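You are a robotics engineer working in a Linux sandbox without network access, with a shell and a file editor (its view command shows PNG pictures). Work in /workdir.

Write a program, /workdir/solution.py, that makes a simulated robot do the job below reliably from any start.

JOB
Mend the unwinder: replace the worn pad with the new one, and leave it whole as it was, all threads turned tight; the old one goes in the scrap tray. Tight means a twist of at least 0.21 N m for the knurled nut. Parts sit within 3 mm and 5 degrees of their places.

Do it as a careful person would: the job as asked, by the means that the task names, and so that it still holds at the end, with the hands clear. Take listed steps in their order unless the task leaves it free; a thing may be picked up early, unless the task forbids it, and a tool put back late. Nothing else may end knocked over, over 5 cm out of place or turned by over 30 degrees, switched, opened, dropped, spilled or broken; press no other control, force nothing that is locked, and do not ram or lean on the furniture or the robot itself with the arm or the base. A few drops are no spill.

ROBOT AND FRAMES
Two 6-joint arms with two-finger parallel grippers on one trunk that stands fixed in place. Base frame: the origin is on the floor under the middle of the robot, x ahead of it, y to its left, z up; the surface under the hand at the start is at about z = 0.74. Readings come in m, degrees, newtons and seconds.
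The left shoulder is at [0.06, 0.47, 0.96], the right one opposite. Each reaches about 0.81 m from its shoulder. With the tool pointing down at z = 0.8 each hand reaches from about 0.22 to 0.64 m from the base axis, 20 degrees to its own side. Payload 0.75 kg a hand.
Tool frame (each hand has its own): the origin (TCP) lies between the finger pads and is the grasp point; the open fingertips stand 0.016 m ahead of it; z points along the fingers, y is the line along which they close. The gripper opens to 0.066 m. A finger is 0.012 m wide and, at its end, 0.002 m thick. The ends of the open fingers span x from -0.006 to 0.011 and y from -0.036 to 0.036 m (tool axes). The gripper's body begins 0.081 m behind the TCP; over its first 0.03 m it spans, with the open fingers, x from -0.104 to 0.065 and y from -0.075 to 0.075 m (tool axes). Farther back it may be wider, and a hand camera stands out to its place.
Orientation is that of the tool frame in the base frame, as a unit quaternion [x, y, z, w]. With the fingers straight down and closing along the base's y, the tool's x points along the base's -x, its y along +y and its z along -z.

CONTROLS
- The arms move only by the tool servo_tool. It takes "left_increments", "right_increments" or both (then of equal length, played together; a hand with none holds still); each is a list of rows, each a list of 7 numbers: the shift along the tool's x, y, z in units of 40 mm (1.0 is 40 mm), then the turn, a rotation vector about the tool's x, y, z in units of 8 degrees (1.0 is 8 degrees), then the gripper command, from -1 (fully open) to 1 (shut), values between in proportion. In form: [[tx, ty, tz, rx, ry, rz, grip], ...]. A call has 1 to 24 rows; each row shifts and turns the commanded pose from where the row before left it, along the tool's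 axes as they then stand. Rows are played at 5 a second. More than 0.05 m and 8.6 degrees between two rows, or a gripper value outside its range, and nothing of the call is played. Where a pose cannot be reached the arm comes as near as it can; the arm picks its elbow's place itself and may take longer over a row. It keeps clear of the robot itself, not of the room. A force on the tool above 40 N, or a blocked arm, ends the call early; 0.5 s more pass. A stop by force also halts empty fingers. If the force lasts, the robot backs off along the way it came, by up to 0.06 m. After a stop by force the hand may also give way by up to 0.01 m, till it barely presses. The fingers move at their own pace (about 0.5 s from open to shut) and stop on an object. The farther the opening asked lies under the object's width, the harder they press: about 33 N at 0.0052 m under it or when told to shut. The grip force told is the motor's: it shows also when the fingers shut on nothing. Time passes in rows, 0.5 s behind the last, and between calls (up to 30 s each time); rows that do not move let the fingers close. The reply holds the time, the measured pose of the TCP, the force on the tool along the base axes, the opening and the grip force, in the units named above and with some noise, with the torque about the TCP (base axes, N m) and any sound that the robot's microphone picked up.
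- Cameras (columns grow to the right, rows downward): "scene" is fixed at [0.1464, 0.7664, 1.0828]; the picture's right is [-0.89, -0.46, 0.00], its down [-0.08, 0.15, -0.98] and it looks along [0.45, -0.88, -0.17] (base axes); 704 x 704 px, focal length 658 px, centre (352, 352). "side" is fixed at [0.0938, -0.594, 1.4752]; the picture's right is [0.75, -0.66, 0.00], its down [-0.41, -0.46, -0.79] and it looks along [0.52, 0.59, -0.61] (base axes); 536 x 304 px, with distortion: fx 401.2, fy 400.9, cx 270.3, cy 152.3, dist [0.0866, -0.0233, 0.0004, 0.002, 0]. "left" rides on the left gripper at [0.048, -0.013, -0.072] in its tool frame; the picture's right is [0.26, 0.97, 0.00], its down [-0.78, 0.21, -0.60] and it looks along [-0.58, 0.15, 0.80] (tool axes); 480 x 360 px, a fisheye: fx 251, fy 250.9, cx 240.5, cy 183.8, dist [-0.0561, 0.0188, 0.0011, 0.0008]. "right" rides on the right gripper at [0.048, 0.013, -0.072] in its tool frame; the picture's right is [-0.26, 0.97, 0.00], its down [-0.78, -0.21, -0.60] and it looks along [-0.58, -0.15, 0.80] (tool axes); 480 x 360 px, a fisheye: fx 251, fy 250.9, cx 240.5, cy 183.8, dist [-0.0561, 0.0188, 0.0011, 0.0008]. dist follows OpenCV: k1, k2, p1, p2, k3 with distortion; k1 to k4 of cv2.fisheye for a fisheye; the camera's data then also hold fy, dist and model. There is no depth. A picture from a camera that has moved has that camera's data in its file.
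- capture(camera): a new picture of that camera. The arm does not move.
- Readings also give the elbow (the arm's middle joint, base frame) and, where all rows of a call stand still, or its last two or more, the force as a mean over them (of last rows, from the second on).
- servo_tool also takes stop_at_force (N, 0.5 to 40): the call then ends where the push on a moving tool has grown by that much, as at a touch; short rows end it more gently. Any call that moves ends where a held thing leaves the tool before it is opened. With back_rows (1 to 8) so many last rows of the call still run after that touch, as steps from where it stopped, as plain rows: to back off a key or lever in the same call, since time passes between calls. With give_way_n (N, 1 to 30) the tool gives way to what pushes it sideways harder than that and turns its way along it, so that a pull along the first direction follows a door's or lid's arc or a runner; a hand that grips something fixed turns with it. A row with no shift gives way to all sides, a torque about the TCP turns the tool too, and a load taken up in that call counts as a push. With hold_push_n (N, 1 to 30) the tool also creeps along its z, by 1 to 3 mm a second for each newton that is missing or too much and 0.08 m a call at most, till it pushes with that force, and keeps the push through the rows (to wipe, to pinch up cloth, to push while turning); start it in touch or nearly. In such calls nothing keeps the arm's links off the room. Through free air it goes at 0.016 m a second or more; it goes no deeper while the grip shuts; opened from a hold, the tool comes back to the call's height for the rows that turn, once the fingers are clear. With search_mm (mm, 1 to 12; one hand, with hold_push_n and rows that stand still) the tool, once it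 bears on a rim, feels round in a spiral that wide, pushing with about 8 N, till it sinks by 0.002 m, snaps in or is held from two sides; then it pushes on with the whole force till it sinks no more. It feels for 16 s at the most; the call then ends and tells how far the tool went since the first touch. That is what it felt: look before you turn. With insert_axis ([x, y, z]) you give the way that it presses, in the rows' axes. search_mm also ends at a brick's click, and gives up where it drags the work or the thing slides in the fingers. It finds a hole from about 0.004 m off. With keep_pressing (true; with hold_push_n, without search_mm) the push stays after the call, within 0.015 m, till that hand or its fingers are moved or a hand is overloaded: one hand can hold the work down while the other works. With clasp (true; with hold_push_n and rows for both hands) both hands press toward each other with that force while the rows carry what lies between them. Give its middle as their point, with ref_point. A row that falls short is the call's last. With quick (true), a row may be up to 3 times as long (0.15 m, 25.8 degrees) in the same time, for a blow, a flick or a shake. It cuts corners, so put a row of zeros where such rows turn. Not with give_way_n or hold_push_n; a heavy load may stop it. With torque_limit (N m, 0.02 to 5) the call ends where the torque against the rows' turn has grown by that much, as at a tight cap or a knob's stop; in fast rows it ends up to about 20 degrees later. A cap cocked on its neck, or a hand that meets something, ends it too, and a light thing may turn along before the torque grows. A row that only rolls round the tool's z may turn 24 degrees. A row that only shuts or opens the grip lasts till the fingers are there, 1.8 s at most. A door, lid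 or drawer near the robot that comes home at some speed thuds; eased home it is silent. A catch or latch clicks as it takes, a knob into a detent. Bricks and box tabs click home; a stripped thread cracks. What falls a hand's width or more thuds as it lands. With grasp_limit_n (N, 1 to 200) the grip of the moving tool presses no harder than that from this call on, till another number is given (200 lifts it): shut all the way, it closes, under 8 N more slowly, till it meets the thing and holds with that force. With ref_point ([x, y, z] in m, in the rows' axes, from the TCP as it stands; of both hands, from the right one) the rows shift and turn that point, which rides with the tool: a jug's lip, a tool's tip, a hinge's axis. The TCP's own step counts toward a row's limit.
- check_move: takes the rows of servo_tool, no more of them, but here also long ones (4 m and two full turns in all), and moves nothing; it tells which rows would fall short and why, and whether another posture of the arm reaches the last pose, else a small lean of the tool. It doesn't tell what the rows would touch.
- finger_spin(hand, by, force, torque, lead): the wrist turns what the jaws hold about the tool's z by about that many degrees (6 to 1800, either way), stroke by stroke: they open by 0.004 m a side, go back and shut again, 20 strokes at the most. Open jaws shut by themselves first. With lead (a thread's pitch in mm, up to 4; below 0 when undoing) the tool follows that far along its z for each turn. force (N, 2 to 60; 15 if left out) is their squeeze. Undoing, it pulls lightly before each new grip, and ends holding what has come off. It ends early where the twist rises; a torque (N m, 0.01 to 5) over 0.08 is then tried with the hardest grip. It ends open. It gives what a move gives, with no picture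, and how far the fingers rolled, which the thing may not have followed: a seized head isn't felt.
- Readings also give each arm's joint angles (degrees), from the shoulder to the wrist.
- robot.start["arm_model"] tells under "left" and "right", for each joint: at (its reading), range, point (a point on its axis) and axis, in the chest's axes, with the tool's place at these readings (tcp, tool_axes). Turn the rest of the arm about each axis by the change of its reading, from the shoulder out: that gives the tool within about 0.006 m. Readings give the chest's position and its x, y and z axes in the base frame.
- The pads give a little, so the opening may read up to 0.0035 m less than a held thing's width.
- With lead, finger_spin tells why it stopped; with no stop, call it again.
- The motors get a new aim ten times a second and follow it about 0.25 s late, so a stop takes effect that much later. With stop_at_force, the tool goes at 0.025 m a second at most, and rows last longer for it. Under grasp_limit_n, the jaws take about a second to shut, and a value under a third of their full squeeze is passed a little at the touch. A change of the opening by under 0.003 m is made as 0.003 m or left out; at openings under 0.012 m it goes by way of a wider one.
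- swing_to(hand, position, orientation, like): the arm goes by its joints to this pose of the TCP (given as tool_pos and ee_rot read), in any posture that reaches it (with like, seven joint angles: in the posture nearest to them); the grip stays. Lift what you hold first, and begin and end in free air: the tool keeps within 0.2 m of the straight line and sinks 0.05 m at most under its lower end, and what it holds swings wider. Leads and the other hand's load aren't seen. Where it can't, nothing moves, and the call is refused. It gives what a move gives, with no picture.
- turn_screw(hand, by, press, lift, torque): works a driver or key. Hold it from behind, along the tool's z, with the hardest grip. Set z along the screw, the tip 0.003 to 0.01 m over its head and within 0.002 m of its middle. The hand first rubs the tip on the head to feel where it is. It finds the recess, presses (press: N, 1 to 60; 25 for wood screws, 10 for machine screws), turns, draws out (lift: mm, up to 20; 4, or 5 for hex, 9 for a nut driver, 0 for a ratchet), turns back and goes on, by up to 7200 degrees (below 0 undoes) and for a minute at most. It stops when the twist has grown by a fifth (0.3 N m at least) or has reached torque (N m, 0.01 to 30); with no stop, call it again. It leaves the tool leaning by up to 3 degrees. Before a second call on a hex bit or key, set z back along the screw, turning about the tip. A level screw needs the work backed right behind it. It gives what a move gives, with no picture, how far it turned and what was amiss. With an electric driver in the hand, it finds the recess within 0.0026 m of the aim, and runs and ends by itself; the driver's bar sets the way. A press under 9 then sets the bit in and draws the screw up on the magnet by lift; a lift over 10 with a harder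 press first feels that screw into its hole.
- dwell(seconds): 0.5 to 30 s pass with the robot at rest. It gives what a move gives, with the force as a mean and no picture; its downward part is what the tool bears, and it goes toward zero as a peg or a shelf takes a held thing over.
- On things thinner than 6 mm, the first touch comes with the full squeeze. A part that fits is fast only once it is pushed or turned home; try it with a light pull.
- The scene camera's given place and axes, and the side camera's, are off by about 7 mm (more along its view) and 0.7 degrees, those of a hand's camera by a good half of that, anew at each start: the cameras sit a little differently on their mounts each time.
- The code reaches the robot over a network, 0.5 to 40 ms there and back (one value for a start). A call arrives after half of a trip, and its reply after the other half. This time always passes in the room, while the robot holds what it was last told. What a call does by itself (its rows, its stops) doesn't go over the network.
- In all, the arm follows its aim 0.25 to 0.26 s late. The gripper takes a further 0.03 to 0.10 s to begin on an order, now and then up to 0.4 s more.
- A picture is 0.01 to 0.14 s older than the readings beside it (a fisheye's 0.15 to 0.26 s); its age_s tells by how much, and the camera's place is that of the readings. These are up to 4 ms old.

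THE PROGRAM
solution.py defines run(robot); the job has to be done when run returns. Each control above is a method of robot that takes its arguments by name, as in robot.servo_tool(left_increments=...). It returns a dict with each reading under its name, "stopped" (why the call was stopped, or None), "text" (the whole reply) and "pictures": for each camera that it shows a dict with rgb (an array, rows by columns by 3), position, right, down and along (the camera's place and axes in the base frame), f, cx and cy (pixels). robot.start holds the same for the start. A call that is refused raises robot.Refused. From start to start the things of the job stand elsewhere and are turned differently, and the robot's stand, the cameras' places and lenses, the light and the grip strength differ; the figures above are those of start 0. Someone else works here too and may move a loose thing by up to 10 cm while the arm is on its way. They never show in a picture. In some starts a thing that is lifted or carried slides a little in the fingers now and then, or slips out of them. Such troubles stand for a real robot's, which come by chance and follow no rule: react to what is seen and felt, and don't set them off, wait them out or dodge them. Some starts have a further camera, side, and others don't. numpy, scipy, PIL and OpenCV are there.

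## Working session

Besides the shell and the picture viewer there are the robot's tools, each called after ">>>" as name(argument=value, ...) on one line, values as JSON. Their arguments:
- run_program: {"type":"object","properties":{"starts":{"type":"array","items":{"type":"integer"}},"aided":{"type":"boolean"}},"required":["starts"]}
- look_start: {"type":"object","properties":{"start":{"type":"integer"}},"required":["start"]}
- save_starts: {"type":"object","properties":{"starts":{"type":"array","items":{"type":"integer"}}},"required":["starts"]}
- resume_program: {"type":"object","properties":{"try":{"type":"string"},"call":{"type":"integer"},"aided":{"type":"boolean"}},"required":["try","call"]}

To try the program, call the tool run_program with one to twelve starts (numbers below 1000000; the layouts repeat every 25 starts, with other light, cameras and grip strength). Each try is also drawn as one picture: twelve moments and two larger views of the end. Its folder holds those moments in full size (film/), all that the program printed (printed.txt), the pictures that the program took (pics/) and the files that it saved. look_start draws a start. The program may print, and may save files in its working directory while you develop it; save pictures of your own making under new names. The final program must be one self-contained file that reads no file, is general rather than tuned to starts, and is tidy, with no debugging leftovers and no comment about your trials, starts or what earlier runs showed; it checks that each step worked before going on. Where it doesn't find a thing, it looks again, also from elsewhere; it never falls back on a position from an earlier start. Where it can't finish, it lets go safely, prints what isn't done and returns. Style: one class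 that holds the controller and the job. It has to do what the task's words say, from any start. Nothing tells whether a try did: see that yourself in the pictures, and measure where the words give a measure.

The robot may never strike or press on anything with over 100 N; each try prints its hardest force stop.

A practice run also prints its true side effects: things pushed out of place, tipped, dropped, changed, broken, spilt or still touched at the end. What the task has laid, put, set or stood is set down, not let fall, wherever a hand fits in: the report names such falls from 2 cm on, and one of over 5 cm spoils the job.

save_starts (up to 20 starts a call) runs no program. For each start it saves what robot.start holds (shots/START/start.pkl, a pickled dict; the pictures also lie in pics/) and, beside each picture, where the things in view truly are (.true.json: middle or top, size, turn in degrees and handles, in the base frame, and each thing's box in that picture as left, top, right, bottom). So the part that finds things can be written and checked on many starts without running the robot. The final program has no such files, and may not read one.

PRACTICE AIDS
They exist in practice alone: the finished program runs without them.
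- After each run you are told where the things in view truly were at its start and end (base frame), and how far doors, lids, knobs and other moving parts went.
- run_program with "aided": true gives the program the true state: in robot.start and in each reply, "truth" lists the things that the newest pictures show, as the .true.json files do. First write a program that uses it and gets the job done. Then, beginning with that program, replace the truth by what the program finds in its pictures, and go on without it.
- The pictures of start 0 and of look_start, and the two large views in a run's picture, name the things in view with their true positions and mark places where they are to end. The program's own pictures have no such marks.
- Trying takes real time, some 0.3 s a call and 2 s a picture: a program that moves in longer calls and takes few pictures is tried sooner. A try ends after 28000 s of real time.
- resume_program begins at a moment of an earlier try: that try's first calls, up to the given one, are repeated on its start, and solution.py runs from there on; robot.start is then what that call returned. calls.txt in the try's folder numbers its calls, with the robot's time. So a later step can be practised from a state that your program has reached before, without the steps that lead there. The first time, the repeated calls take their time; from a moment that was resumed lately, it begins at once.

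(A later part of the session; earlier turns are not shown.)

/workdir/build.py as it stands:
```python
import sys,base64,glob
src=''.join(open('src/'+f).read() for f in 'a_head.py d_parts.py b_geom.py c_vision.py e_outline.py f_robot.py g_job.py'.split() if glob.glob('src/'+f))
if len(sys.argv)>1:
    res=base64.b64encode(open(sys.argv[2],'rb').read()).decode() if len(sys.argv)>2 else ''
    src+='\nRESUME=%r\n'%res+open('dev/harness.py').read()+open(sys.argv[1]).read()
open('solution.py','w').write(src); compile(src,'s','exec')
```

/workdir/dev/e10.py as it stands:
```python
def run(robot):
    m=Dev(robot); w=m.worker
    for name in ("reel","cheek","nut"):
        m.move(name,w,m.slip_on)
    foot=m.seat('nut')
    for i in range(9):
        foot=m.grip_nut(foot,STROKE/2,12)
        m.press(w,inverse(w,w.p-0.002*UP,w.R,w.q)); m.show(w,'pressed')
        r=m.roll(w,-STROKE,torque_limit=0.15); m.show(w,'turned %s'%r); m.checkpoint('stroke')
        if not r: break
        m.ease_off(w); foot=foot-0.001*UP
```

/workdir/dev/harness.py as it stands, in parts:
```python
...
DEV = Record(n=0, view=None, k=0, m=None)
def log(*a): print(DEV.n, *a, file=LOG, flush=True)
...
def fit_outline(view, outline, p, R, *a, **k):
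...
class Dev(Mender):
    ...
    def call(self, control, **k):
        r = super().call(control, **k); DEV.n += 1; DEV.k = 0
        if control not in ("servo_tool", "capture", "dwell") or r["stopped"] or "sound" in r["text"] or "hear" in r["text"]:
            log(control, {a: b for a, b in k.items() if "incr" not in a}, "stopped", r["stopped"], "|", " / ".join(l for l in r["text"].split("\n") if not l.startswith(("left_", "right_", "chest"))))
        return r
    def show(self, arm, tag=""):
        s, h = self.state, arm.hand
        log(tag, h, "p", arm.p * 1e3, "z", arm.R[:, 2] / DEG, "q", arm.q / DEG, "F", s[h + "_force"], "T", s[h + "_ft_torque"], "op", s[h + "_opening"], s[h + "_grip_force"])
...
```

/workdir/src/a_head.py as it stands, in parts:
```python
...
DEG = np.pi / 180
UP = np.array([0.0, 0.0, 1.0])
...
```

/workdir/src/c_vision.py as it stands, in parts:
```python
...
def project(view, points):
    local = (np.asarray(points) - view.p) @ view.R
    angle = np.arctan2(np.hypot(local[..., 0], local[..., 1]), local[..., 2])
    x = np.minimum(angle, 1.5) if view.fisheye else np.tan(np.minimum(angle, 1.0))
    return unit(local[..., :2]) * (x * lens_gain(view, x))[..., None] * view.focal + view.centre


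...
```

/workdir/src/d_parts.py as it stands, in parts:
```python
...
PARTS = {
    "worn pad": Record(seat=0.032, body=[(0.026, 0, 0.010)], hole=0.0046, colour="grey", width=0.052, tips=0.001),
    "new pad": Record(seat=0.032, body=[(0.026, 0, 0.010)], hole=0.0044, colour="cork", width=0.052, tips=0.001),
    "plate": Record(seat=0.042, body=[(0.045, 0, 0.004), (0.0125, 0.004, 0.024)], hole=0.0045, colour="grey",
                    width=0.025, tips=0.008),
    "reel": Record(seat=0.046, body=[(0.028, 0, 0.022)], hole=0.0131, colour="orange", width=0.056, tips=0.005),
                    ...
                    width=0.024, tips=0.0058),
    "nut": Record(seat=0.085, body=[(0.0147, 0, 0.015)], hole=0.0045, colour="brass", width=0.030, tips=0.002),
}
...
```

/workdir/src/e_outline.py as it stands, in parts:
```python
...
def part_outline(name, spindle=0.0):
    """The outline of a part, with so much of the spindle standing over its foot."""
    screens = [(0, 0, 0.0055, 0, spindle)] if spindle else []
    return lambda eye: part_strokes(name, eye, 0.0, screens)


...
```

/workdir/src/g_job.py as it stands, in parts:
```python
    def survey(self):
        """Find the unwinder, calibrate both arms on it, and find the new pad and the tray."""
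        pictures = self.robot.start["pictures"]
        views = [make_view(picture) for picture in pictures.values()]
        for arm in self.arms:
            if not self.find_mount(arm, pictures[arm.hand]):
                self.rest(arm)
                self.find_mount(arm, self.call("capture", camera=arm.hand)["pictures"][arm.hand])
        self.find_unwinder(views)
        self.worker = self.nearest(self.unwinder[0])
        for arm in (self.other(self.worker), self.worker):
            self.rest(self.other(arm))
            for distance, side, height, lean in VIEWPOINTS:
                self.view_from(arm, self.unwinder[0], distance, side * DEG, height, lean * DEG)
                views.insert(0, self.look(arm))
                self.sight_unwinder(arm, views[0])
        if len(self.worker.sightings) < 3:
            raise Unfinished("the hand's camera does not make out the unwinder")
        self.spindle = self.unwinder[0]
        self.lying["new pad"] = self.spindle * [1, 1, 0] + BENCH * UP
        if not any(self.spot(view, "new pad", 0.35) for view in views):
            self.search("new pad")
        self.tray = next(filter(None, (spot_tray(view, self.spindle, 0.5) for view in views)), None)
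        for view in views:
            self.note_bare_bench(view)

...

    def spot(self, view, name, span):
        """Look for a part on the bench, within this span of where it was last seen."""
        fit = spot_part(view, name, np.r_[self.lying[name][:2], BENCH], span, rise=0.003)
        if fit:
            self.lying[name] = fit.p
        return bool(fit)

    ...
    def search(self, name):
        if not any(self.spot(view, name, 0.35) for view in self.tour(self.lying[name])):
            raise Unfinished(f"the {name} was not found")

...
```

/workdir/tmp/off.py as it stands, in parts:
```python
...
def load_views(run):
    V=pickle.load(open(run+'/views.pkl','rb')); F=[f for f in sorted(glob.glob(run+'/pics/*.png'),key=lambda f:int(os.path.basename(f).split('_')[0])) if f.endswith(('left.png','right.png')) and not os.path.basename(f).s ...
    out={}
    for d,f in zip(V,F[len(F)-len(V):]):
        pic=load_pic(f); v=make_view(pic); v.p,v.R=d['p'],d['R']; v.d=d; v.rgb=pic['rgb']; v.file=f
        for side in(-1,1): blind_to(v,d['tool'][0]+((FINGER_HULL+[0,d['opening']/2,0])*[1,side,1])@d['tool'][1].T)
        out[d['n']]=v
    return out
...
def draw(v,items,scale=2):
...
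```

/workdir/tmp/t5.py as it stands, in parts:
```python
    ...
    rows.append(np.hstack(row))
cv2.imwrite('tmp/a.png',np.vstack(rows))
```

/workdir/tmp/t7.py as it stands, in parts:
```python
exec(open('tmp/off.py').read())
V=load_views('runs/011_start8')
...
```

>>> resume_program(try="011_start8", call=522, aided=true)

```text
start 8: the program crashed; ended at 992 s after 294 calls; force stops 0; side effects: none; picture: runs/012_start8/film.png
truly, at the start (base frame, m): new pad middle [0.39, 0.127, 0.745], turned 53.0 degrees; reel plate middle [0.483, 0.104, 0.794], turned -82.0 degrees; bonding tape reel middle [0.483, 0.104, 0.797], turned -82.0 degrees; reel cheek middle [0.483, 0.104, 0.816], turned -82.0 degrees; knurled nut middle [0.483, 0.104, 0.832], turned -82.0 degrees; scrap tray top [0.551, -0.24, 0.743], turned -82.0 degrees; scrap tray middle [0.551, -0.24, 0.751], turned -82.0 degrees
truly, at the end (base frame, m): reel plate middle [0.483, 0.104, 0.794], turned -86.0 degrees; bonding tape reel middle [0.484, 0.103, 0.797], turned -84.0 degrees; reel cheek middle [0.484, 0.104, 0.816], turned -86.0 degrees; knurled nut middle [0.364, 0.188, 0.747], turned 102.0 degrees; worn pad middle [0.291, 0.316, 0.745], turned -77.0 degrees; scrap tray top [0.551, -0.24, 0.743], turned -82.0 degrees; leaflet middle [0.713, 0.162, 0.873], turned -91.0 degrees; scrap tray middle [0.551, -0.24, 0.751], turned -82.0 degrees
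Traceback (most recent call last):
  File "solution.py", line 1182, in run
    m.move(name,w,m.slip_on)
    ~~~~~~^^^^^^^^^^^^^^^^^^
  File "solution.py", line 1173, in g
    r = f(self, *a, **k); log("<<", name, r * 1e3 if isinstance(r, np.ndarray) else r)
  File "solution.py", line 1077, in move
    raise Unfinished(f"the {name} could not be brought to its place")
<run_path>.Unfinished: the nut could not be brought to its place
```

```bash
cd /workdir && cat > tmp/L.sh <<'E'
#!/bin/bash
# usage: L.sh run from to
awk -v a=$2 -v b=$3 '$1>=a && $1<=b' runs/$1/log.txt | grep -v truth | sed 's/ dq .* F \[/ F [/; s/np.float64//g; s/  */ /g' | grep -v "share 0.[0-2]" | cut -c1-${W:-150}
E
chmod +x tmp/L.sh; tmp/L.sh 012_start8 522 690 | grep -v glide | head -170
```

```text
522 >> move reel left g t=663
522 >> pick_up left reel t=663
522 >> plan_grasp left reel [405. 276.7 740. ] t=663
522 << plan_grasp ((-0.5105853775999636), 0.20943951023931956)
523 jaws left p [486.59 106.91 845.65] z [ 8.72 -7.52 -56.13] q [41.79 41.02 70.11 -2.47 57.17 -2.3 ] F [1.0, -0.2, -5.2] T [-0.17, -0.18, 0.01] op 0.
527 fit v527_0.jpg fit_part n 88 share 0.92 p [405.27 276.03 739.66] moved [ 0.27 0.53 -0.34] [0.12 0.03 0. ]
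530 fit v530_0.jpg fit_part n 96 share 1.00 p [404.39 276.98 740.41] moved [ 0.33 -0.25 0.41] [0.22 0.26 0. ]
530 >> close_on left reel [404.39 276.98 740.41] -0.5105853775999636 0.20943951023931956 t=673
532 settle True calls 2 err [ 0.62 -0.67 0.73] [-0.21 -0.01 0.09]
533 press p [407.24 276.16 782.95] moved [ 1.17 0.44 -2.71] lag [1.28 0.33 0.91] F [2.0, -0.1, 4.8]
534 press p [405.72 276.7 778.08] moved [-1.52 0.55 -4.87] lag [-0.14 0.76 -0.33] F [2.2, -0.8, 3.4]
535 press p [405.75 276.86 774.98] moved [ 0.03 0.16 -3.1 ] lag [-0.01 0.81 0.19] F [1.3, -1.2, 2.4]
536 press p [406.16 277.2 771.26] moved [ 0.41 0.34 -3.72] lag [0.51 1.03 0.09] F [0.6, 0.5, 3.2]
537 press p [405.86 276.31 767.61] moved [-0.3 -0.88 -3.65] lag [0.31 0.04 0.06] F [1.2, -0.4, 3.5]
538 press p [404.74 276.87 763.89] moved [-1.12 0.56 -3.72] lag [-0.71 0.48 -0.04] F [1.6, -0.9, 3.5]
538 feel True to [405.45 276.39 763.93] short [-0.71 0.48 -0.04]
539 settle True calls 1 err [ 0.34 -0.36 1.27] [-0.21 -0.4 -0.26]
540 jaws left p [405.71 276.8 763.68] z [ 11.05 -6.06 -55.89] q [ 30.67 25.88 119.48 -2.82 21.67 -2.29] F [1.2, -0.1, -0.2] T [-0.16, -0.02, 0.02] op 
540 << close_on True
541 << pick_up None
541 >> slip_on left t=687
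544 settle True calls 2 err [0.49 0.89 0.72] [ 0.28 0.05 -0.37]
544 >> check_load left t=691
546 fit v546_0.jpg fit_part n 78 share 0.99 p [486.63 109.82 853.9 ] moved [ 0.48 0.68 -0.13] [ 0.17 -0.54 -0. ]
546 << check_load True
549 settle True calls 3 err [ 0.08 0. -0.04] [-0.35 0.07 0.5 ]
550 press p [486.41 107.97 826.94] moved [-0.44 1. -4.73] lag [ 0.28 0.39 -0.71] F [-4.5, 4.3, 2.2]
551 press p [485.78 108.06 824.66] moved [-0.63 0.09 -2.27] lag [ 0.4 -0.16 1.03] F [-4.2, 3.5, 1.9]
552 press p [486.31 108.03 818.47] moved [ 0.52 -0.03 -6.19] lag [ 0.28 0.25 -0.2 ] F [3.0, -1.6, 2.2]
553 press p [485.62 107.34 812.4 ] moved [-0.69 -0.69 -6.07] lag [-0.66 -0.17 -0.28] F [-2.7, 3.7, 2.9]
554 press p [487.14 106.86 809.6 ] moved [ 1.52 -0.48 -2.8 ] lag [ 0.61 -0.38 2.91] F [-8.0, 6.1, 5.7]
555 press p [487.55 106.83 809.52] moved [ 0.41 -0.03 -0.09] lag [ 0.78 -0.14 8.81] F [-6.2, 4.5, 13.8]
556 feel False to [486.78 106.96 800.71] short [ 0.66 -0.38 8.92]
557 jaws left p [487.36 106.58 809.63] z [ 9.39 -8.47 -55.88] q [41.65 43.6 72.91 -2.03 50.62 -2.79] F [2.4, -2.0, -2.4] T [-0.09, -0.15, -0.02] op 0.
558 >> is_seated reel t=705
560 fit v560_0.jpg fit_part n 85 share 0.99 p [486.11 107.86 785.87] moved [ 0.33 -0.14 0.57] [-0.06 -0.05 -0. ]
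560 << is_seated True
560 << slip_on True
560 << move None
560 CHECKPOINT move ('reel',)
560 >> move cheek left g t=706
560 >> pick_up left cheek t=706
560 >> plan_grasp left cheek [305.5 201.5 740. ] t=706
560 << plan_grasp ((-0.8299126008283884), 0.20943951023931956)
561 jaws left p [487.51 107.87 843.81] z [ 9.35 -7.98 -55.96] q [41.66 40.68 71.23 -2.5 55.58 -2.89] F [1.1, -0.3, -5.4] T [-0.16, -0.1, 0.04] op 0.04
565 fit v565_0.jpg fit_part n 95 share 0.99 p [305.84 199.88 739.73] moved [-0.06 0.38 -0.27] [0.18 0.15 0. ]
568 fit v568_0.jpg fit_part n 95 share 1.00 p [305.57 201.3 739.26] moved [ 0.53 -1.38 -0.74] [ 0.32 0.2 -0. ]
568 >> close_on left cheek [305.57 201.3 739.26] -0.8299126008283884 0.20943951023931956 t=716
570 settle True calls 2 err [-0.19 -0.07 1.04] [ 0.24 0.45 -0.13]
571 press p [306.8 200.35 776.37] moved [ 0.61 0.02 -3.45] lag [ 0.57 0.01 -0.21] F [1.2, -1.3, 3.3]
572 press p [305.68 201.75 772.42] moved [-1.13 1.4 -3.94] lag [-0.59 1.39 -0.9 ] F [-2.1, 3.1, 3.4]
573 press p [306.46 200.29 769.45] moved [ 0.78 -1.46 -2.98] lag [ 0.15 -0.09 -0.63] F [-2.9, 3.7, 4.1]
574 press p [307.11 200.87 766.82] moved [ 0.65 0.58 -2.62] lag [ 0.77 0.48 -0.01] F [-3.1, 4.6, 4.0]
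575 press p [307.09 201.16 763.22] moved [-0.02 0.29 -3.61] lag [ 0.71 0.76 -0.37] F [-2.8, 4.2, 4.4]
575 feel True to [306.39 200.41 763.58] short [ 0.71 0.76 -0.37]
577 settle True calls 2 err [ 0.62 -0.28 0.29] [ 0.09 -0.38 0.48]
578 jaws left p [305.69 199.28 763.04] z [ 8.37 -8.72 -56.01] q [ 49.39 22.79 125.97 -3.68 18.78 -0.77] F [1.2, -1.0, -0.5] T [-0.25, -0.13, -0.02] op
578 << close_on True
579 << pick_up None
579 >> slip_on left t=731
582 settle True calls 2 err [ 1.24 -0.67 1.92] [-0.26 -0.43 -0.44]
582 >> check_load left t=736
584 fit v584_0.jpg fit_part n 71 share 0.95 p [486.65 106.64 855.39] moved [-0.59 -0.57 0.29] [0.3 0.18 0. ]
584 << check_load True
585 settle True calls 1 err [0.03 0.01 0.02] [-0.01 0.25 0.59]
586 press p [487.15 107.23 868.16] moved [ 0.46 0.51 -1.65] lag [0.98 0.07 2.37] F [0.5, -1.1, 3.0]
587 press p [486.29 107.4 864.21] moved [-0.86 0.17 -3.96] lag [ 0.65 -0.21 2.42] F [0.0, -0.7, 2.6]
588 press p [486.29 107.49 860.59] moved [-0. 0.1 -3.62] lag [ 1.2 -0.59 2.82] F [-3.2, 3.3, 2.5]
589 press p [486.94 107.56 854.4 ] moved [ 0.65 0.06 -6.19] lag [0.59 0.19 0.11] F [10.9, -10.5, -2.5]
590 press p [486.64 107.63 848.86] moved [-0.3 0.07 -5.54] lag [0.23 0.39 0.87] F [0.8, -1.0, 3.3]
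591 press p [486.98 107.17 842.87] moved [ 0.34 -0.46 -6. ] lag [0.51 0.07 1.17] F [1.9, -1.1, 2.2]
592 press p [486.62 107.43 836.48] moved [-0.37 0.27 -6.39] lag [0.08 0.46 1.08] F [0.7, -0.8, 3.3]
593 press p [487.06 106.94 831.75] moved [ 0.44 -0.5 -4.73] lag [0.46 0.1 2.65] F [-5.6, 5.1, 3.4]
594 press p [487.45 106.86 831.46] moved [ 0.39 -0.08 -0.29] lag [0.79 0.14 8.66] F [-16.1, 13.1, 12.5]
595 feel False to [486.66 106.71 822.8 ] short [0.61 0.12 8.75]
596 jaws left p [487.75 107.6 831.51] z [ 10.08 -7.82 -55.86] q [41.9 41.5 72.33 -3.33 53.22 -2.15] F [3.9, -3.4, -0.3] T [0.03, 0.14, 0.06] op 0.0496
597 >> is_seated cheek t=750
599 fit v599_0.jpg fit_part n 69 share 1.00 p [485.98 108.04 808.23] moved [0.2 0.04 0.93] [ 0.04 0.33 -0. ]
599 << is_seated True
599 << slip_on True
599 << move None
599 CHECKPOINT move ('cheek',)
599 >> move nut left g t=751
599 >> pick_up left nut t=751
599 >> plan_grasp left nut [299.5 69. 740. ] t=751
599 << plan_grasp ((-1.0322124952165315), 0.20943951023931956)
600 jaws left p [487.12 107.21 868.57] z [ 10.03 -7.98 -55.84] q [41.92 38.51 70.27 -3.11 58.2 -2.29] F [-1.6, 1.1, -5.0] T [-0.13, -0.17, 0.04] op 0.
604 fit v604_0.jpg fit_part n 96 share 1.00 p [300.79 67.89 735.39] moved [ 1.19 -1.21 -4.61] [ 0. 0.05 -0. ]
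607 fit v607_0.jpg fit_part n 90 share 0.94 p [300.93 69.2 737.38] moved [ 1.25 -1.19 -2.62] [-0.32 0.04 -0. ]
607 >> close_on left nut [300.93 69.2 737.38] -1.0322124952165315 0.20943951023931956 t=761
608 settle True calls 1 err [-0.28 -1.23 0.44] [-0.07 0.07 -0.13]
609 press p [301.01 67.37 770.84] moved [-0.26 0.44 -4.5 ] lag [-0.33 0.13 -0.14] F [-1.1, 2.3, 3.0]
610 press p [301.75 66.23 767.53] moved [ 0.74 -1.14 -3.31] lag [ 0.33 -1.32 0.91] F [0.1, -0.3, 3.3]
611 press p [302.03 65.71 763.56] moved [ 0.28 -0.52 -3.97] lag [ 0.55 -2.14 1.29] F [0.2, -1.9, 3.2]
612 press p [301.89 66.12 758.85] moved [-0.14 0.41 -4.7 ] lag [ 0.33 -2.04 0.95] F [0.1, -1.2, 3.5]
612 feel True to [301.55 68.16 757.9 ] short [ 0.33 -2.04 0.95]
619 settle True calls 7 err [-0.34 -0.87 1.16] [ 0.06 0.18 -0.3 ]
620 jaws left p [305.13 69.72 758.06] z [ 6. -10.12 -56.07] q [ 59.85 35.71 100.62 -2.18 31.6 -2.81] F [-0.5, -0.4, 0.1] T [-0.06, -0.07, -0.03] op 0.
620 << close_on True
621 << pick_up None
621 >> slip_on left t=777
624 settle True calls 2 err [-1.64 0.28 -1.21] [0.42 0.63 0.12]
624 >> check_load left t=781
626 << check_load False
626 >> regrip left t=782
627 >> park left t=784
627 >> free_spot left nut False t=784
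627 << free_spot [360. 150. 740.]
628 >> check_load left t=786
630 fit v630_0.jpg fit_part n 51 share 0.72 p [365.75 153.06 873.27] moved [3.04 3.18 1.23] [ 0.37 -1.21 0.02]
630 << check_load False
630 >> set_down left [361.33 148.35 759.46] t=787
632 settle True calls 1 err [-0.79 0.75 -0.61] [ 0.04 -0.12 -0.15]
633 press p [359.43 149.19 770.78] moved [-1.11 0.09 -4.07] lag [-1.22 0.19 -0.16] F [-6.5, 5.4, 2.7]
634 press p [360.34 148.99 766.95] moved [ 0.91 -0.2 -3.83] lag [-0.43 0.1 -0.07] F [0.4, 0.2, 2.7]
635 press p [361.67 147.07 764.28] moved [ 1.33 -1.92 -2.67] lag [ 0.79 -1.71 1.16] F [-2.7, 2.0, 2.5]
636 press p [361.32 148.81 759.73] moved [-0.35 1.73 -4.55] lag [0.33 0.14 0.53] F [1.1, -1.7, 3.7]
637 press p [360.66 147.9 758.69] moved [-0.67 -0.91 -1.04] lag [-0.45 -0.66 3.4 ] F [-7.6, 8.3, 10.0]
638 feel False to [361.33 148.35 747.46] short [-0.65 -0.66 11.22]
639 jaws left p [355.23 142.8 758.96] z [ 6.52 -9.38 -56.15] q [ 48.63 32.17 107.63 0.8 28.6 -5.38] F [-1.1, -2.6, -1.3] T [0.02, 0.01, 0.11] op 0.055
640 << set_down True
642 fit v642_0.jpg fit_part n 93 share 0.97 p [359.63 149.06 737.54] moved [ 0.73 -1.04 -2.46] [-0.25 -0.13 -0. ]
642 << park True
642 << regrip False
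642 << slip_on False
642 >> pick_up left nut t=801
642 >> plan_grasp left nut [359.63 149.06 737.54] t=801
642 << plan_grasp ((-0.8195653461775787), 0.20943951023931956)
643 jaws left p [361.92 147.1 796.07] z [ 6.75 -9.42 -56.11] q [ 47.59 27.16 107.16 0.45 33.96 -5.53] F [1.1, -0.8, -5.8] T [-0.11, -0.19, -0.02] op 0
647 fit v647_0.jpg fit_part n 95 share 0.99 p [359.59 148.29 735.74] moved [ 1.06 -0.87 -4.26] [-0.05 0.02 -0. ]
650 fit v650_0.jpg fit_part n 91 share 0.95 p [359.27 149.2 737.71] moved [ 0.78 -0.39 -2.29] [-0.15 -0.11 -0. ]
650 >> close_on left nut [359.27 149.2 737.71] -0.8195653461775787 0.20943951023931956 t=810
652 settle True calls 2 err [0.13 0.02 0.36] [-0.03 0.28 -0.01]
653 press p [360.98 148.82 771.72] moved [ 0.75 0.49 -3.88] lag [0.79 0.49 0.46] F [2.3, -1.0, 3.3]
654 press p [360.43 148.76 767.08] moved [-0.55 -0.06 -4.64] lag [0.27 0.44 0.17] F [-3.9, 4.5, 3.7]
655 press p [359.66 148.7 762.78] moved [-0.77 -0.06 -4.3 ] lag [-0.47 0.39 0.21] F [-4.9, 4.7, 3.0]
656 press p [359.96 148.69 758.78] moved [ 0.3 -0.01 -4.01] lag [-0.13 0.38 0.54] F [-4.0, 3.6, 3.3]
656 feel True to [360.09 148.31 758.23] short [-0.13 0.38 0.54]
658 settle True calls 2 err [ 0.9 -0.54 1.24] [-0.16 -0.38 -0.46]
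659 jaws left p [361.03 149.05 758.34] z [ 8.22 -8.79 -56.02] q [ 48.23 31.94 108.43 -2.48 27.26 -2.8 ] F [2.0, -2.8, -0.3] T [-0.14, -0.2, -0.07] op 
659 << close_on True
659 >> recover nut t=822
660 jaws left p [359.44 149.33 816.36] z [ 8.08 -8.85 -56.03] q [ 48.3 23.89 107.94 -2.29 35.93 -2.7 ] F [-0.9, 0.3, 0.4] T [-0.05, -0.09, -0.01] op 0
664 fit v664_0.jpg fit_part n 71 share 0.74 p [362.09 192. 742.25] moved [-0.73 0.49 2.25] [ 0.02 -0.21 0. ]
664 << recover None
664 >> pick_up left nut t=828
664 >> plan_grasp left nut [362.09 192. 742.25] t=828
664 << plan_grasp ((-0.7437211019040272), 0.20943951023931956)
665 jaws left p [358.17 150.45 888.5 ] z [ 8.25 -8.9 -56. ] q [ 48.37 15.58 104.6 -2.49 47.5 -2.49] F [0.1, 0.2, -6.2] T [-0.11, -0.18, -0.02] op 0.05
668 fit v668_0.jpg fit_part n 67 share 0.70 p [361.35 193.58 740.75] moved [-0.84 0.28 0.75] [-0.17 -0.19 -0. ]
671 fit v671_0.jpg fit_part n 79 share 0.82 p [365.15 191.99 734.13] moved [ 3.7 -1.69 -5.87] [-0.15 -0.06 0. ]
671 >> close_on left nut [365.15 191.99 734.13] -0.7437211019040272 0.20943951023931956 t=834
673 settle True calls 2 err [-0.26 0.68 -0.87] [0.02 0.2 0.08]
674 press p [367.42 191.27 767.39] moved [ 1.64 -0.57 -3.39] lag [ 1.59 -0.44 -0.16] F [1.2, 0.1, 3.8]
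675 press p [366.67 190.56 765.37] moved [-0.75 -0.72 -2.02] lag [ 0.79 -1.02 1.04] F [-2.2, 2.4, 3.7]
676 press p [366.87 190.05 762.27] moved [ 0.2 -0.51 -3.1 ] lag [ 0.94 -1.39 1.17] F [-0.6, -1.0, 2.1]
677 press p [366.38 190.59 758.42] moved [-0.49 0.54 -3.85] lag [ 0.39 -0.72 0.54] F [-1.9, 0.4, 5.3]
678 press p [366.78 190.59 758.19] moved [ 0.4 -0. -0.23] lag [ 0.74 -0.58 3.54] F [-9.8, 7.8, 15.8]
679 feel False to [366.04 191.17 754.65] short [ 0.77 -0.78 3.65]
680 jaws left p [366.81 190.39 758.3 ] z [ 9.06 -8.11 -55.99] q [ 43.81 29. 114.62 -2.81 23.87 -1.6 ] F [-4.7, 2.4, 3.5] T [0.11, -0.22, 0.09] op 0.05
681 << close_on False
681 << pick_up None
681 >> pick_up left nut t=846
681 >> plan_grasp left nut [365.15 191.99 734.13] t=846
681 << plan_grasp ((-0.7387350168729232), 0.20943951023931956)
682 jaws left p [368.81 188.16 795.45] z [ 9.51 -8.64 -55.84] q [ 43.81 23.6 114.26 -2.59 28.98 -2.32] F [0.8, -0.9, -6.2] T [-0.21, -0.13, 0.04] op 0
686 fit v686_0.jpg fit_part n 69 share 0.72 p [361.45 193.46 741.16] moved [-1.4 1.37 1.16] [-0.16 -0.22 -0. ]
689 fit v689_0.jpg fit_part n 74 share 0.77 p [364.7 192.31 734.52] moved [ 3.15 -1.24 -5.48] [-0.11 -0.13 0. ]
689 >> close_on left nut [364.7 192.31 734.52] -0.7387350168729232 0.20943951023931956 t=854
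690 settle True calls 1 err [-0.13 -0.53 0.32] [-0.27 -0.04 -0.26]
```

```bash
cd /workdir && grep -E "^(659|660|664|668|671) " runs/012_start8/log.txt | cut -c1-420; cat > tmp/crop.py <<'E'
exec(open('tmp/off.py').read())
import sys
# crop.py run name n1 n2 ...   (pose from the log's best fit)
V=load_views('runs/'+sys.argv[1]); name=sys.argv[2]; ims=[]; import re
L=open('runs/'+sys.argv[1]+'/log.txt').read().split('\n')
for n in map(int,sys.argv[3:]):
    v=V[n]; c=[l for l in L if l.startswith(f'{n}   fit')]
    c=max(c,key=lambda l:int(l.split(' n ')[1].split()[0])); p=np.array(re.search(r' p \[(.*?)\]',c).group(1).split(),float)/1e3
    f=fit_outline(v,part_outline(name),p,np.eye(3),[.004,.004,.003],1*DEG,(6,4,3,2,2))
    S=4; im=draw(v,[(part_outline(name),f.p,f.R)],S); c=(project(v,f.p+.01*UP)*S).astype(int)
    im=np.pad(im,((400,400),(400,400),(0,0)))[c[1]+160:c[1]+640,c[0]+160:c[0]+640].copy(); cv2.putText(im,f'{n} {f.share:.2f}',(5,25),0,.8,(0,255,255),2); ims.append(im)
while len(ims)%3: ims.append(0*ims[0])
cv2.imwrite('tmp/a.png',np.vstack([np.hstack(ims[k:k+3]) for k in range(0,len(ims),3)]))
E
python3 tmp/crop.py 012_start8 nut 604 607 630 642 668 671
```

```text
659 jaws left p [361.03 149.05 758.34] z [  8.22  -8.79 -56.02] q [ 48.23  31.94 108.43  -2.48  27.26  -2.8 ] F [2.0, -2.8, -0.3] T [-0.14, -0.2, -0.07] op 0.0289 15.6
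659 << close_on True
659 >> recover nut t=822
660 jaws left p [359.44 149.33 816.36] z [  8.08  -8.85 -56.03] q [ 48.3   23.89 107.94  -2.29  35.93  -2.7 ] F [-0.9, 0.3, 0.4] T [-0.05, -0.09, -0.01] op 0.0562 0.1
664   truth new pad [0.484, 0.104, 0.777] t0 y39.0; reel plate [0.483, 0.104, 0.794] t0 y-86.0; bonding tape reel [0.484, 0.103, 0.797] t0 y-84.0; reel cheek [0.484, 0.104, 0.816] t0 y-86.0; knurled nut [0.364, 0.188, 0.747] t180 y102.0; worn pad [0.291, 0.316, 0.745] t0 y-77.0
664   fit v664_0.jpg fit_part n 71 share 0.74 p [362.09 192.   742.25] moved [-0.73  0.49  2.25] [ 0.02 -0.21  0.  ]
664 << recover None
664 >> pick_up left nut t=828
664 >> plan_grasp left nut [362.09 192.   742.25] t=828
664 << plan_grasp (np.float64(-0.7437211019040272), 0.20943951023931956)
668   truth new pad [0.484, 0.104, 0.777] t0 y39.0; reel plate [0.483, 0.104, 0.794] t0 y-86.0; bonding tape reel [0.484, 0.103, 0.797] t0 y-84.0; reel cheek [0.484, 0.104, 0.816] t0 y-86.0; knurled nut [0.364, 0.188, 0.747] t180 y102.0; worn pad [0.291, 0.316, 0.745] t0 y-77.0
668   fit v668_0.jpg fit_part n 67 share 0.70 p [361.35 193.58 740.75] moved [-0.84  0.28  0.75] [-0.17 -0.19 -0.  ]
671   truth new pad [0.484, 0.104, 0.777] t0 y39.0; reel plate [0.483, 0.104, 0.794] t0 y-86.0; bonding tape reel [0.484, 0.103, 0.797] t0 y-84.0; reel cheek [0.484, 0.104, 0.816] t0 y-86.0; knurled nut [0.364, 0.188, 0.747] t180 y102.0; worn pad [0.291, 0.316, 0.745] t0 y-77.0
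671   fit v671_0.jpg fit_part n 79 share 0.82 p [365.15 191.99 734.13] moved [ 3.7  -1.69 -5.87] [-0.15 -0.06  0.  ]
671 >> close_on left nut [365.15 191.99 734.13] -0.7437211019040272 0.20943951023931956 t=834
```

View /workdir/tmp/a.png

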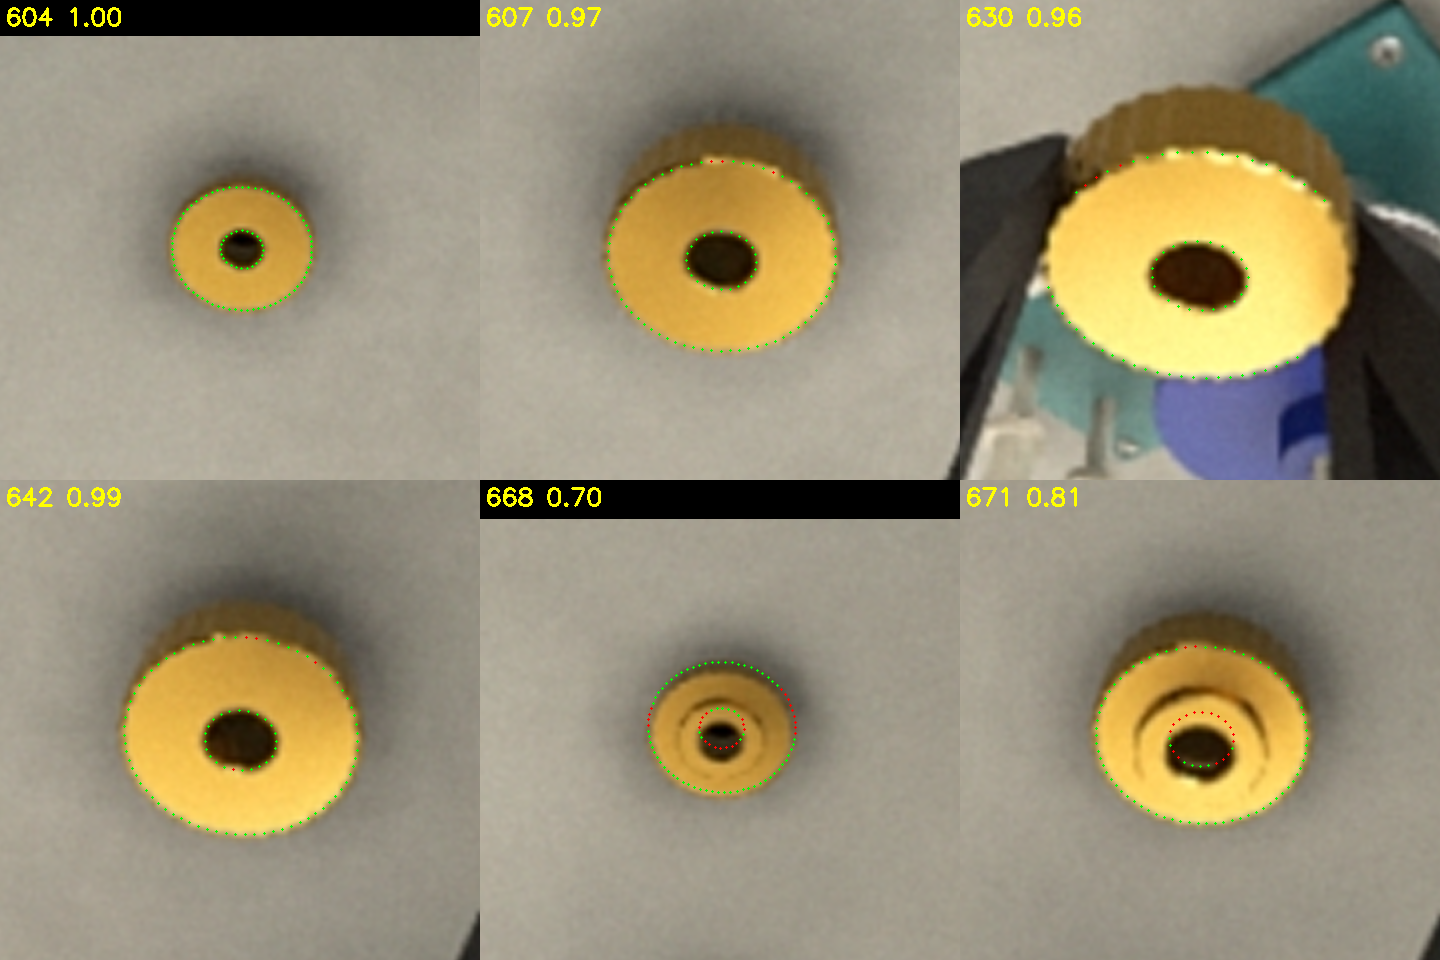

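```bash
cd /workdir && sed -n '655,664p' runs/012_start8/calls.txt | cut -c1-200; python3 - <<'E'
def sub(f,a,b):
    s=open(f).read(); assert s.count(a)==1,(f,a,s.count(a)); open(f,'w').write(s.replace(a,b))
sub('dev/harness.py','''        r = super().call(control, **k); DEV.n += 1; DEV.k = 0
''','''        DEV.n += 1; DEV.k = 0
        try: r = super().call(control, **k)
        except Lost:
            log("LOST", self.state["stopped"], "|", " / ".join(l for l in self.state["text"].split("\\n") if "joint" not in l and "chest" not in l)); raise
''')
E
cat > tmp/t8.py <<'E'
exec(open('tmp/off.py').read())
V=load_views('runs/012_start8')
for r,h in ((.0147,.0045),(.0144,.0045),(.0144,.0042),(.0142,.0045)):
  PARTS['nut'].body=[(r,0,.015)]; PARTS['nut'].hole=h; o=''
  for n,p in ((604,(.3008,.068,.74)),(607,(.3008,.069,.74)),(642,(.3596,.149,.74)),(647,(.3596,.149,.74)),(650,(.3596,.149,.74))):
    v=V[n]; f=fit_outline(v,part_outline('nut'),np.array(p),np.eye(3),[.004,.004,.003],0.5*DEG,(6,4,3,2,2)); o+=f' {f.share:.2f} {f.p*1e3}'
  print(r,h,o)
E
python3 tmp/t8.py; ls runs/012_start8/*.pkl
```

```text
655 814.9 s servo_tool
656 815.6 s servo_tool
657 816.6 s servo_tool
658 817.5 s servo_tool
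659 819.7 s servo_tool
660 822.1 s servo_tool
661 823.2 s servo_tool
662 825.2 s servo_tool
663 826.8 s servo_tool
664 827.8 s dwell
0.0147 0.0045  1.00 [300.82  67.85 735.27] 0.94 [300.96  69.16 737.33] 0.96 [359.64 149.05 737.5 ] 0.99 [359.61 148.28 735.68] 0.95 [359.28 149.19 737.69]
0.0144 0.0045  1.00 [300.13  68.66 738.36] 0.93 [300.04  70.2  739.55] 0.94 [358.57 149.88 739.78] 1.00 [358.84 148.85 738.6 ] 0.94 [358.14 149.99 740.  ]
0.0144 0.0042  1.00 [300.45  68.29 736.92] 0.96 [300.26  69.98 738.97] 1.00 [358.87 149.66 739.08] 1.00 [359.18 148.61 737.28] 0.95 [358.51 149.74 739.2 ]
0.0142 0.0045  1.00 [299.68  69.2  740.44] 0.92 [299.44  70.88 741.01] 0.92 [357.84 150.46 741.32] 1.00 [358.29 149.25 740.65] 0.93 [357.4  150.52 741.5 ]
runs/012_start8/cp560.pkl
runs/012_start8/cp599.pkl
runs/012_start8/views.pkl
```

```bash
cd /workdir && cat > solution.py <<'E'
def run(robot):
    print(robot.start["text"]); print(robot.start.get("stopped"))
E
```

```text
(no output)
```

>>> resume_program(try="012_start8", call=660, aided=true)

```text
start 8: the program ran to its end; ended at 823 s after 0 calls; force stops 0; side effects: reel nut is still touched; picture: runs/013_start8/film.png
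truly, at the start (base frame, m): new pad middle [0.39, 0.127, 0.745], turned 53.0 degrees; reel plate middle [0.483, 0.104, 0.794], turned -82.0 degrees; bonding tape reel middle [0.483, 0.104, 0.797], turned -82.0 degrees; reel cheek middle [0.483, 0.104, 0.816], turned -82.0 degrees; knurled nut middle [0.483, 0.104, 0.832], turned -82.0 degrees; scrap tray top [0.551, -0.24, 0.743], turned -82.0 degrees; scrap tray middle [0.551, -0.24, 0.751], turned -82.0 degrees
truly, at the end (base frame, m): reel plate middle [0.483, 0.104, 0.794], turned -86.0 degrees; bonding tape reel middle [0.484, 0.103, 0.797], turned -84.0 degrees; reel cheek middle [0.484, 0.104, 0.816], turned -86.0 degrees; knurled nut middle [0.356, 0.148, 0.875], turned -131.0 degrees; worn pad middle [0.291, 0.316, 0.745], turned -77.0 degrees; scrap tray top [0.551, -0.24, 0.743], turned -82.0 degrees; leaflet middle [0.713, 0.162, 0.873], turned -91.0 degrees; scrap tray middle [0.551, -0.24, 0.751], turned -82.0 degrees
clock: 823.3
left_tool_pos: [0.3576, 0.1451, 0.8844]
left_ee_rot: [0.438, 0.893, -0.023, 0.104]
left_force: [-0.4, -0.9, -6.2]
left_ft_torque: [-0.17, -0.09, 0.01]
left_opening: 0.0292
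left_grip_force: 15.5
left_joint angles: [48.4, 16.1, 0.0, 104.4, -2.8, 47.6, -2.2]
left_elbow: [0.153, 0.3649, 1.2318]
right_tool_pos: [0.2979, -0.3792, 1.0017]
right_ee_rot: [-0.182, 0.983, -0.013, -0.007]
right_force: [1.7, 0.0, -0.3]
right_ft_torque: [-0.01, 0.06, -0.04]
right_opening: 0.0659
right_grip_force: 0.1
right_joint angles: [21.8, -17.8, 0.0, 119.9, -1.3, 79.0, 1.1]
right_elbow: [0.0271, -0.4828, 1.2641]
left joints allow a turn about the tool's z of: [170.0, -170.0]
chest position: [-0.0001, 0.0, 0.9599]
chest axes: [[1.0, 0.0, 0.0], [0.0, 1.0, 0.0], [0.0, 0.0, 1.0]]
stops so far: 7, the hardest at 45 N
None
```

```bash
cd /workdir && python3 - <<'E'
def sub(f,a,b):
    s=open(f).read(); assert s.count(a)==1,(f,a,s.count(a)); open(f,'w').write(s.replace(a,b))
sub('src/d_parts.py','body=[(0.0147, 0, 0.015)]','body=[(0.0143, 0, 0.015)]')
sub('src/g_job.py','''    def spot(self, view, name, span):''','''    def spot(self, view, name, span, rise=0.0006):''')
sub('src/g_job.py','''BENCH], span, rise=0.003)''','''BENCH], span, rise=rise)''')
sub('src/g_job.py','''self.spot(view, "new pad", 0.35) for view in views''','''self.spot(view, "new pad", 0.35, 0.004) for view in views''')
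sub('dev/e10.py','("reel","cheek","nut")','("nut",)')
E
python3 build.py dev/e10.py runs/012_start8/cp599.pkl
```

```text
(no output)
```

>>> resume_program(try="012_start8", call=599, aided=true)

```text
start 8: the program crashed; ended at 990 s after 231 calls; force stops 0; side effects: none; picture: runs/014_start8/film.png
truly, at the start (base frame, m): new pad middle [0.39, 0.127, 0.745], turned 53.0 degrees; reel plate middle [0.483, 0.104, 0.794], turned -82.0 degrees; bonding tape reel middle [0.483, 0.104, 0.797], turned -82.0 degrees; reel cheek middle [0.483, 0.104, 0.816], turned -82.0 degrees; knurled nut middle [0.483, 0.104, 0.832], turned -82.0 degrees; scrap tray top [0.551, -0.24, 0.743], turned -82.0 degrees; scrap tray middle [0.551, -0.24, 0.751], turned -82.0 degrees
truly, at the end (base frame, m): reel plate middle [0.484, 0.103, 0.794], turned -85.0 degrees; bonding tape reel middle [0.484, 0.103, 0.797], turned -86.0 degrees; reel cheek middle [0.484, 0.103, 0.816], turned -87.0 degrees; knurled nut middle [0.483, 0.104, 0.84], turned -116.0 degrees; worn pad middle [0.291, 0.316, 0.745], turned -77.0 degrees; scrap tray top [0.551, -0.24, 0.743], turned -82.0 degrees; leaflet middle [0.713, 0.162, 0.873], turned -91.0 degrees; scrap tray middle [0.551, -0.24, 0.751], turned -82.0 degrees
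Traceback (most recent call last):
  File "solution.py", line 1185, in run
    m.move(name,w,m.slip_on)
    ~~~~~~^^^^^^^^^^^^^^^^^^
  File "solution.py", line 1176, in g
    r = f(self, *a, **k); log("<<", name, r * 1e3 if isinstance(r, np.ndarray) else r)
  File "solution.py", line 1077, in move
    raise Unfinished(f"the {name} could not be brought to its place")
<run_path>.Unfinished: the nut could not be brought to its place
```

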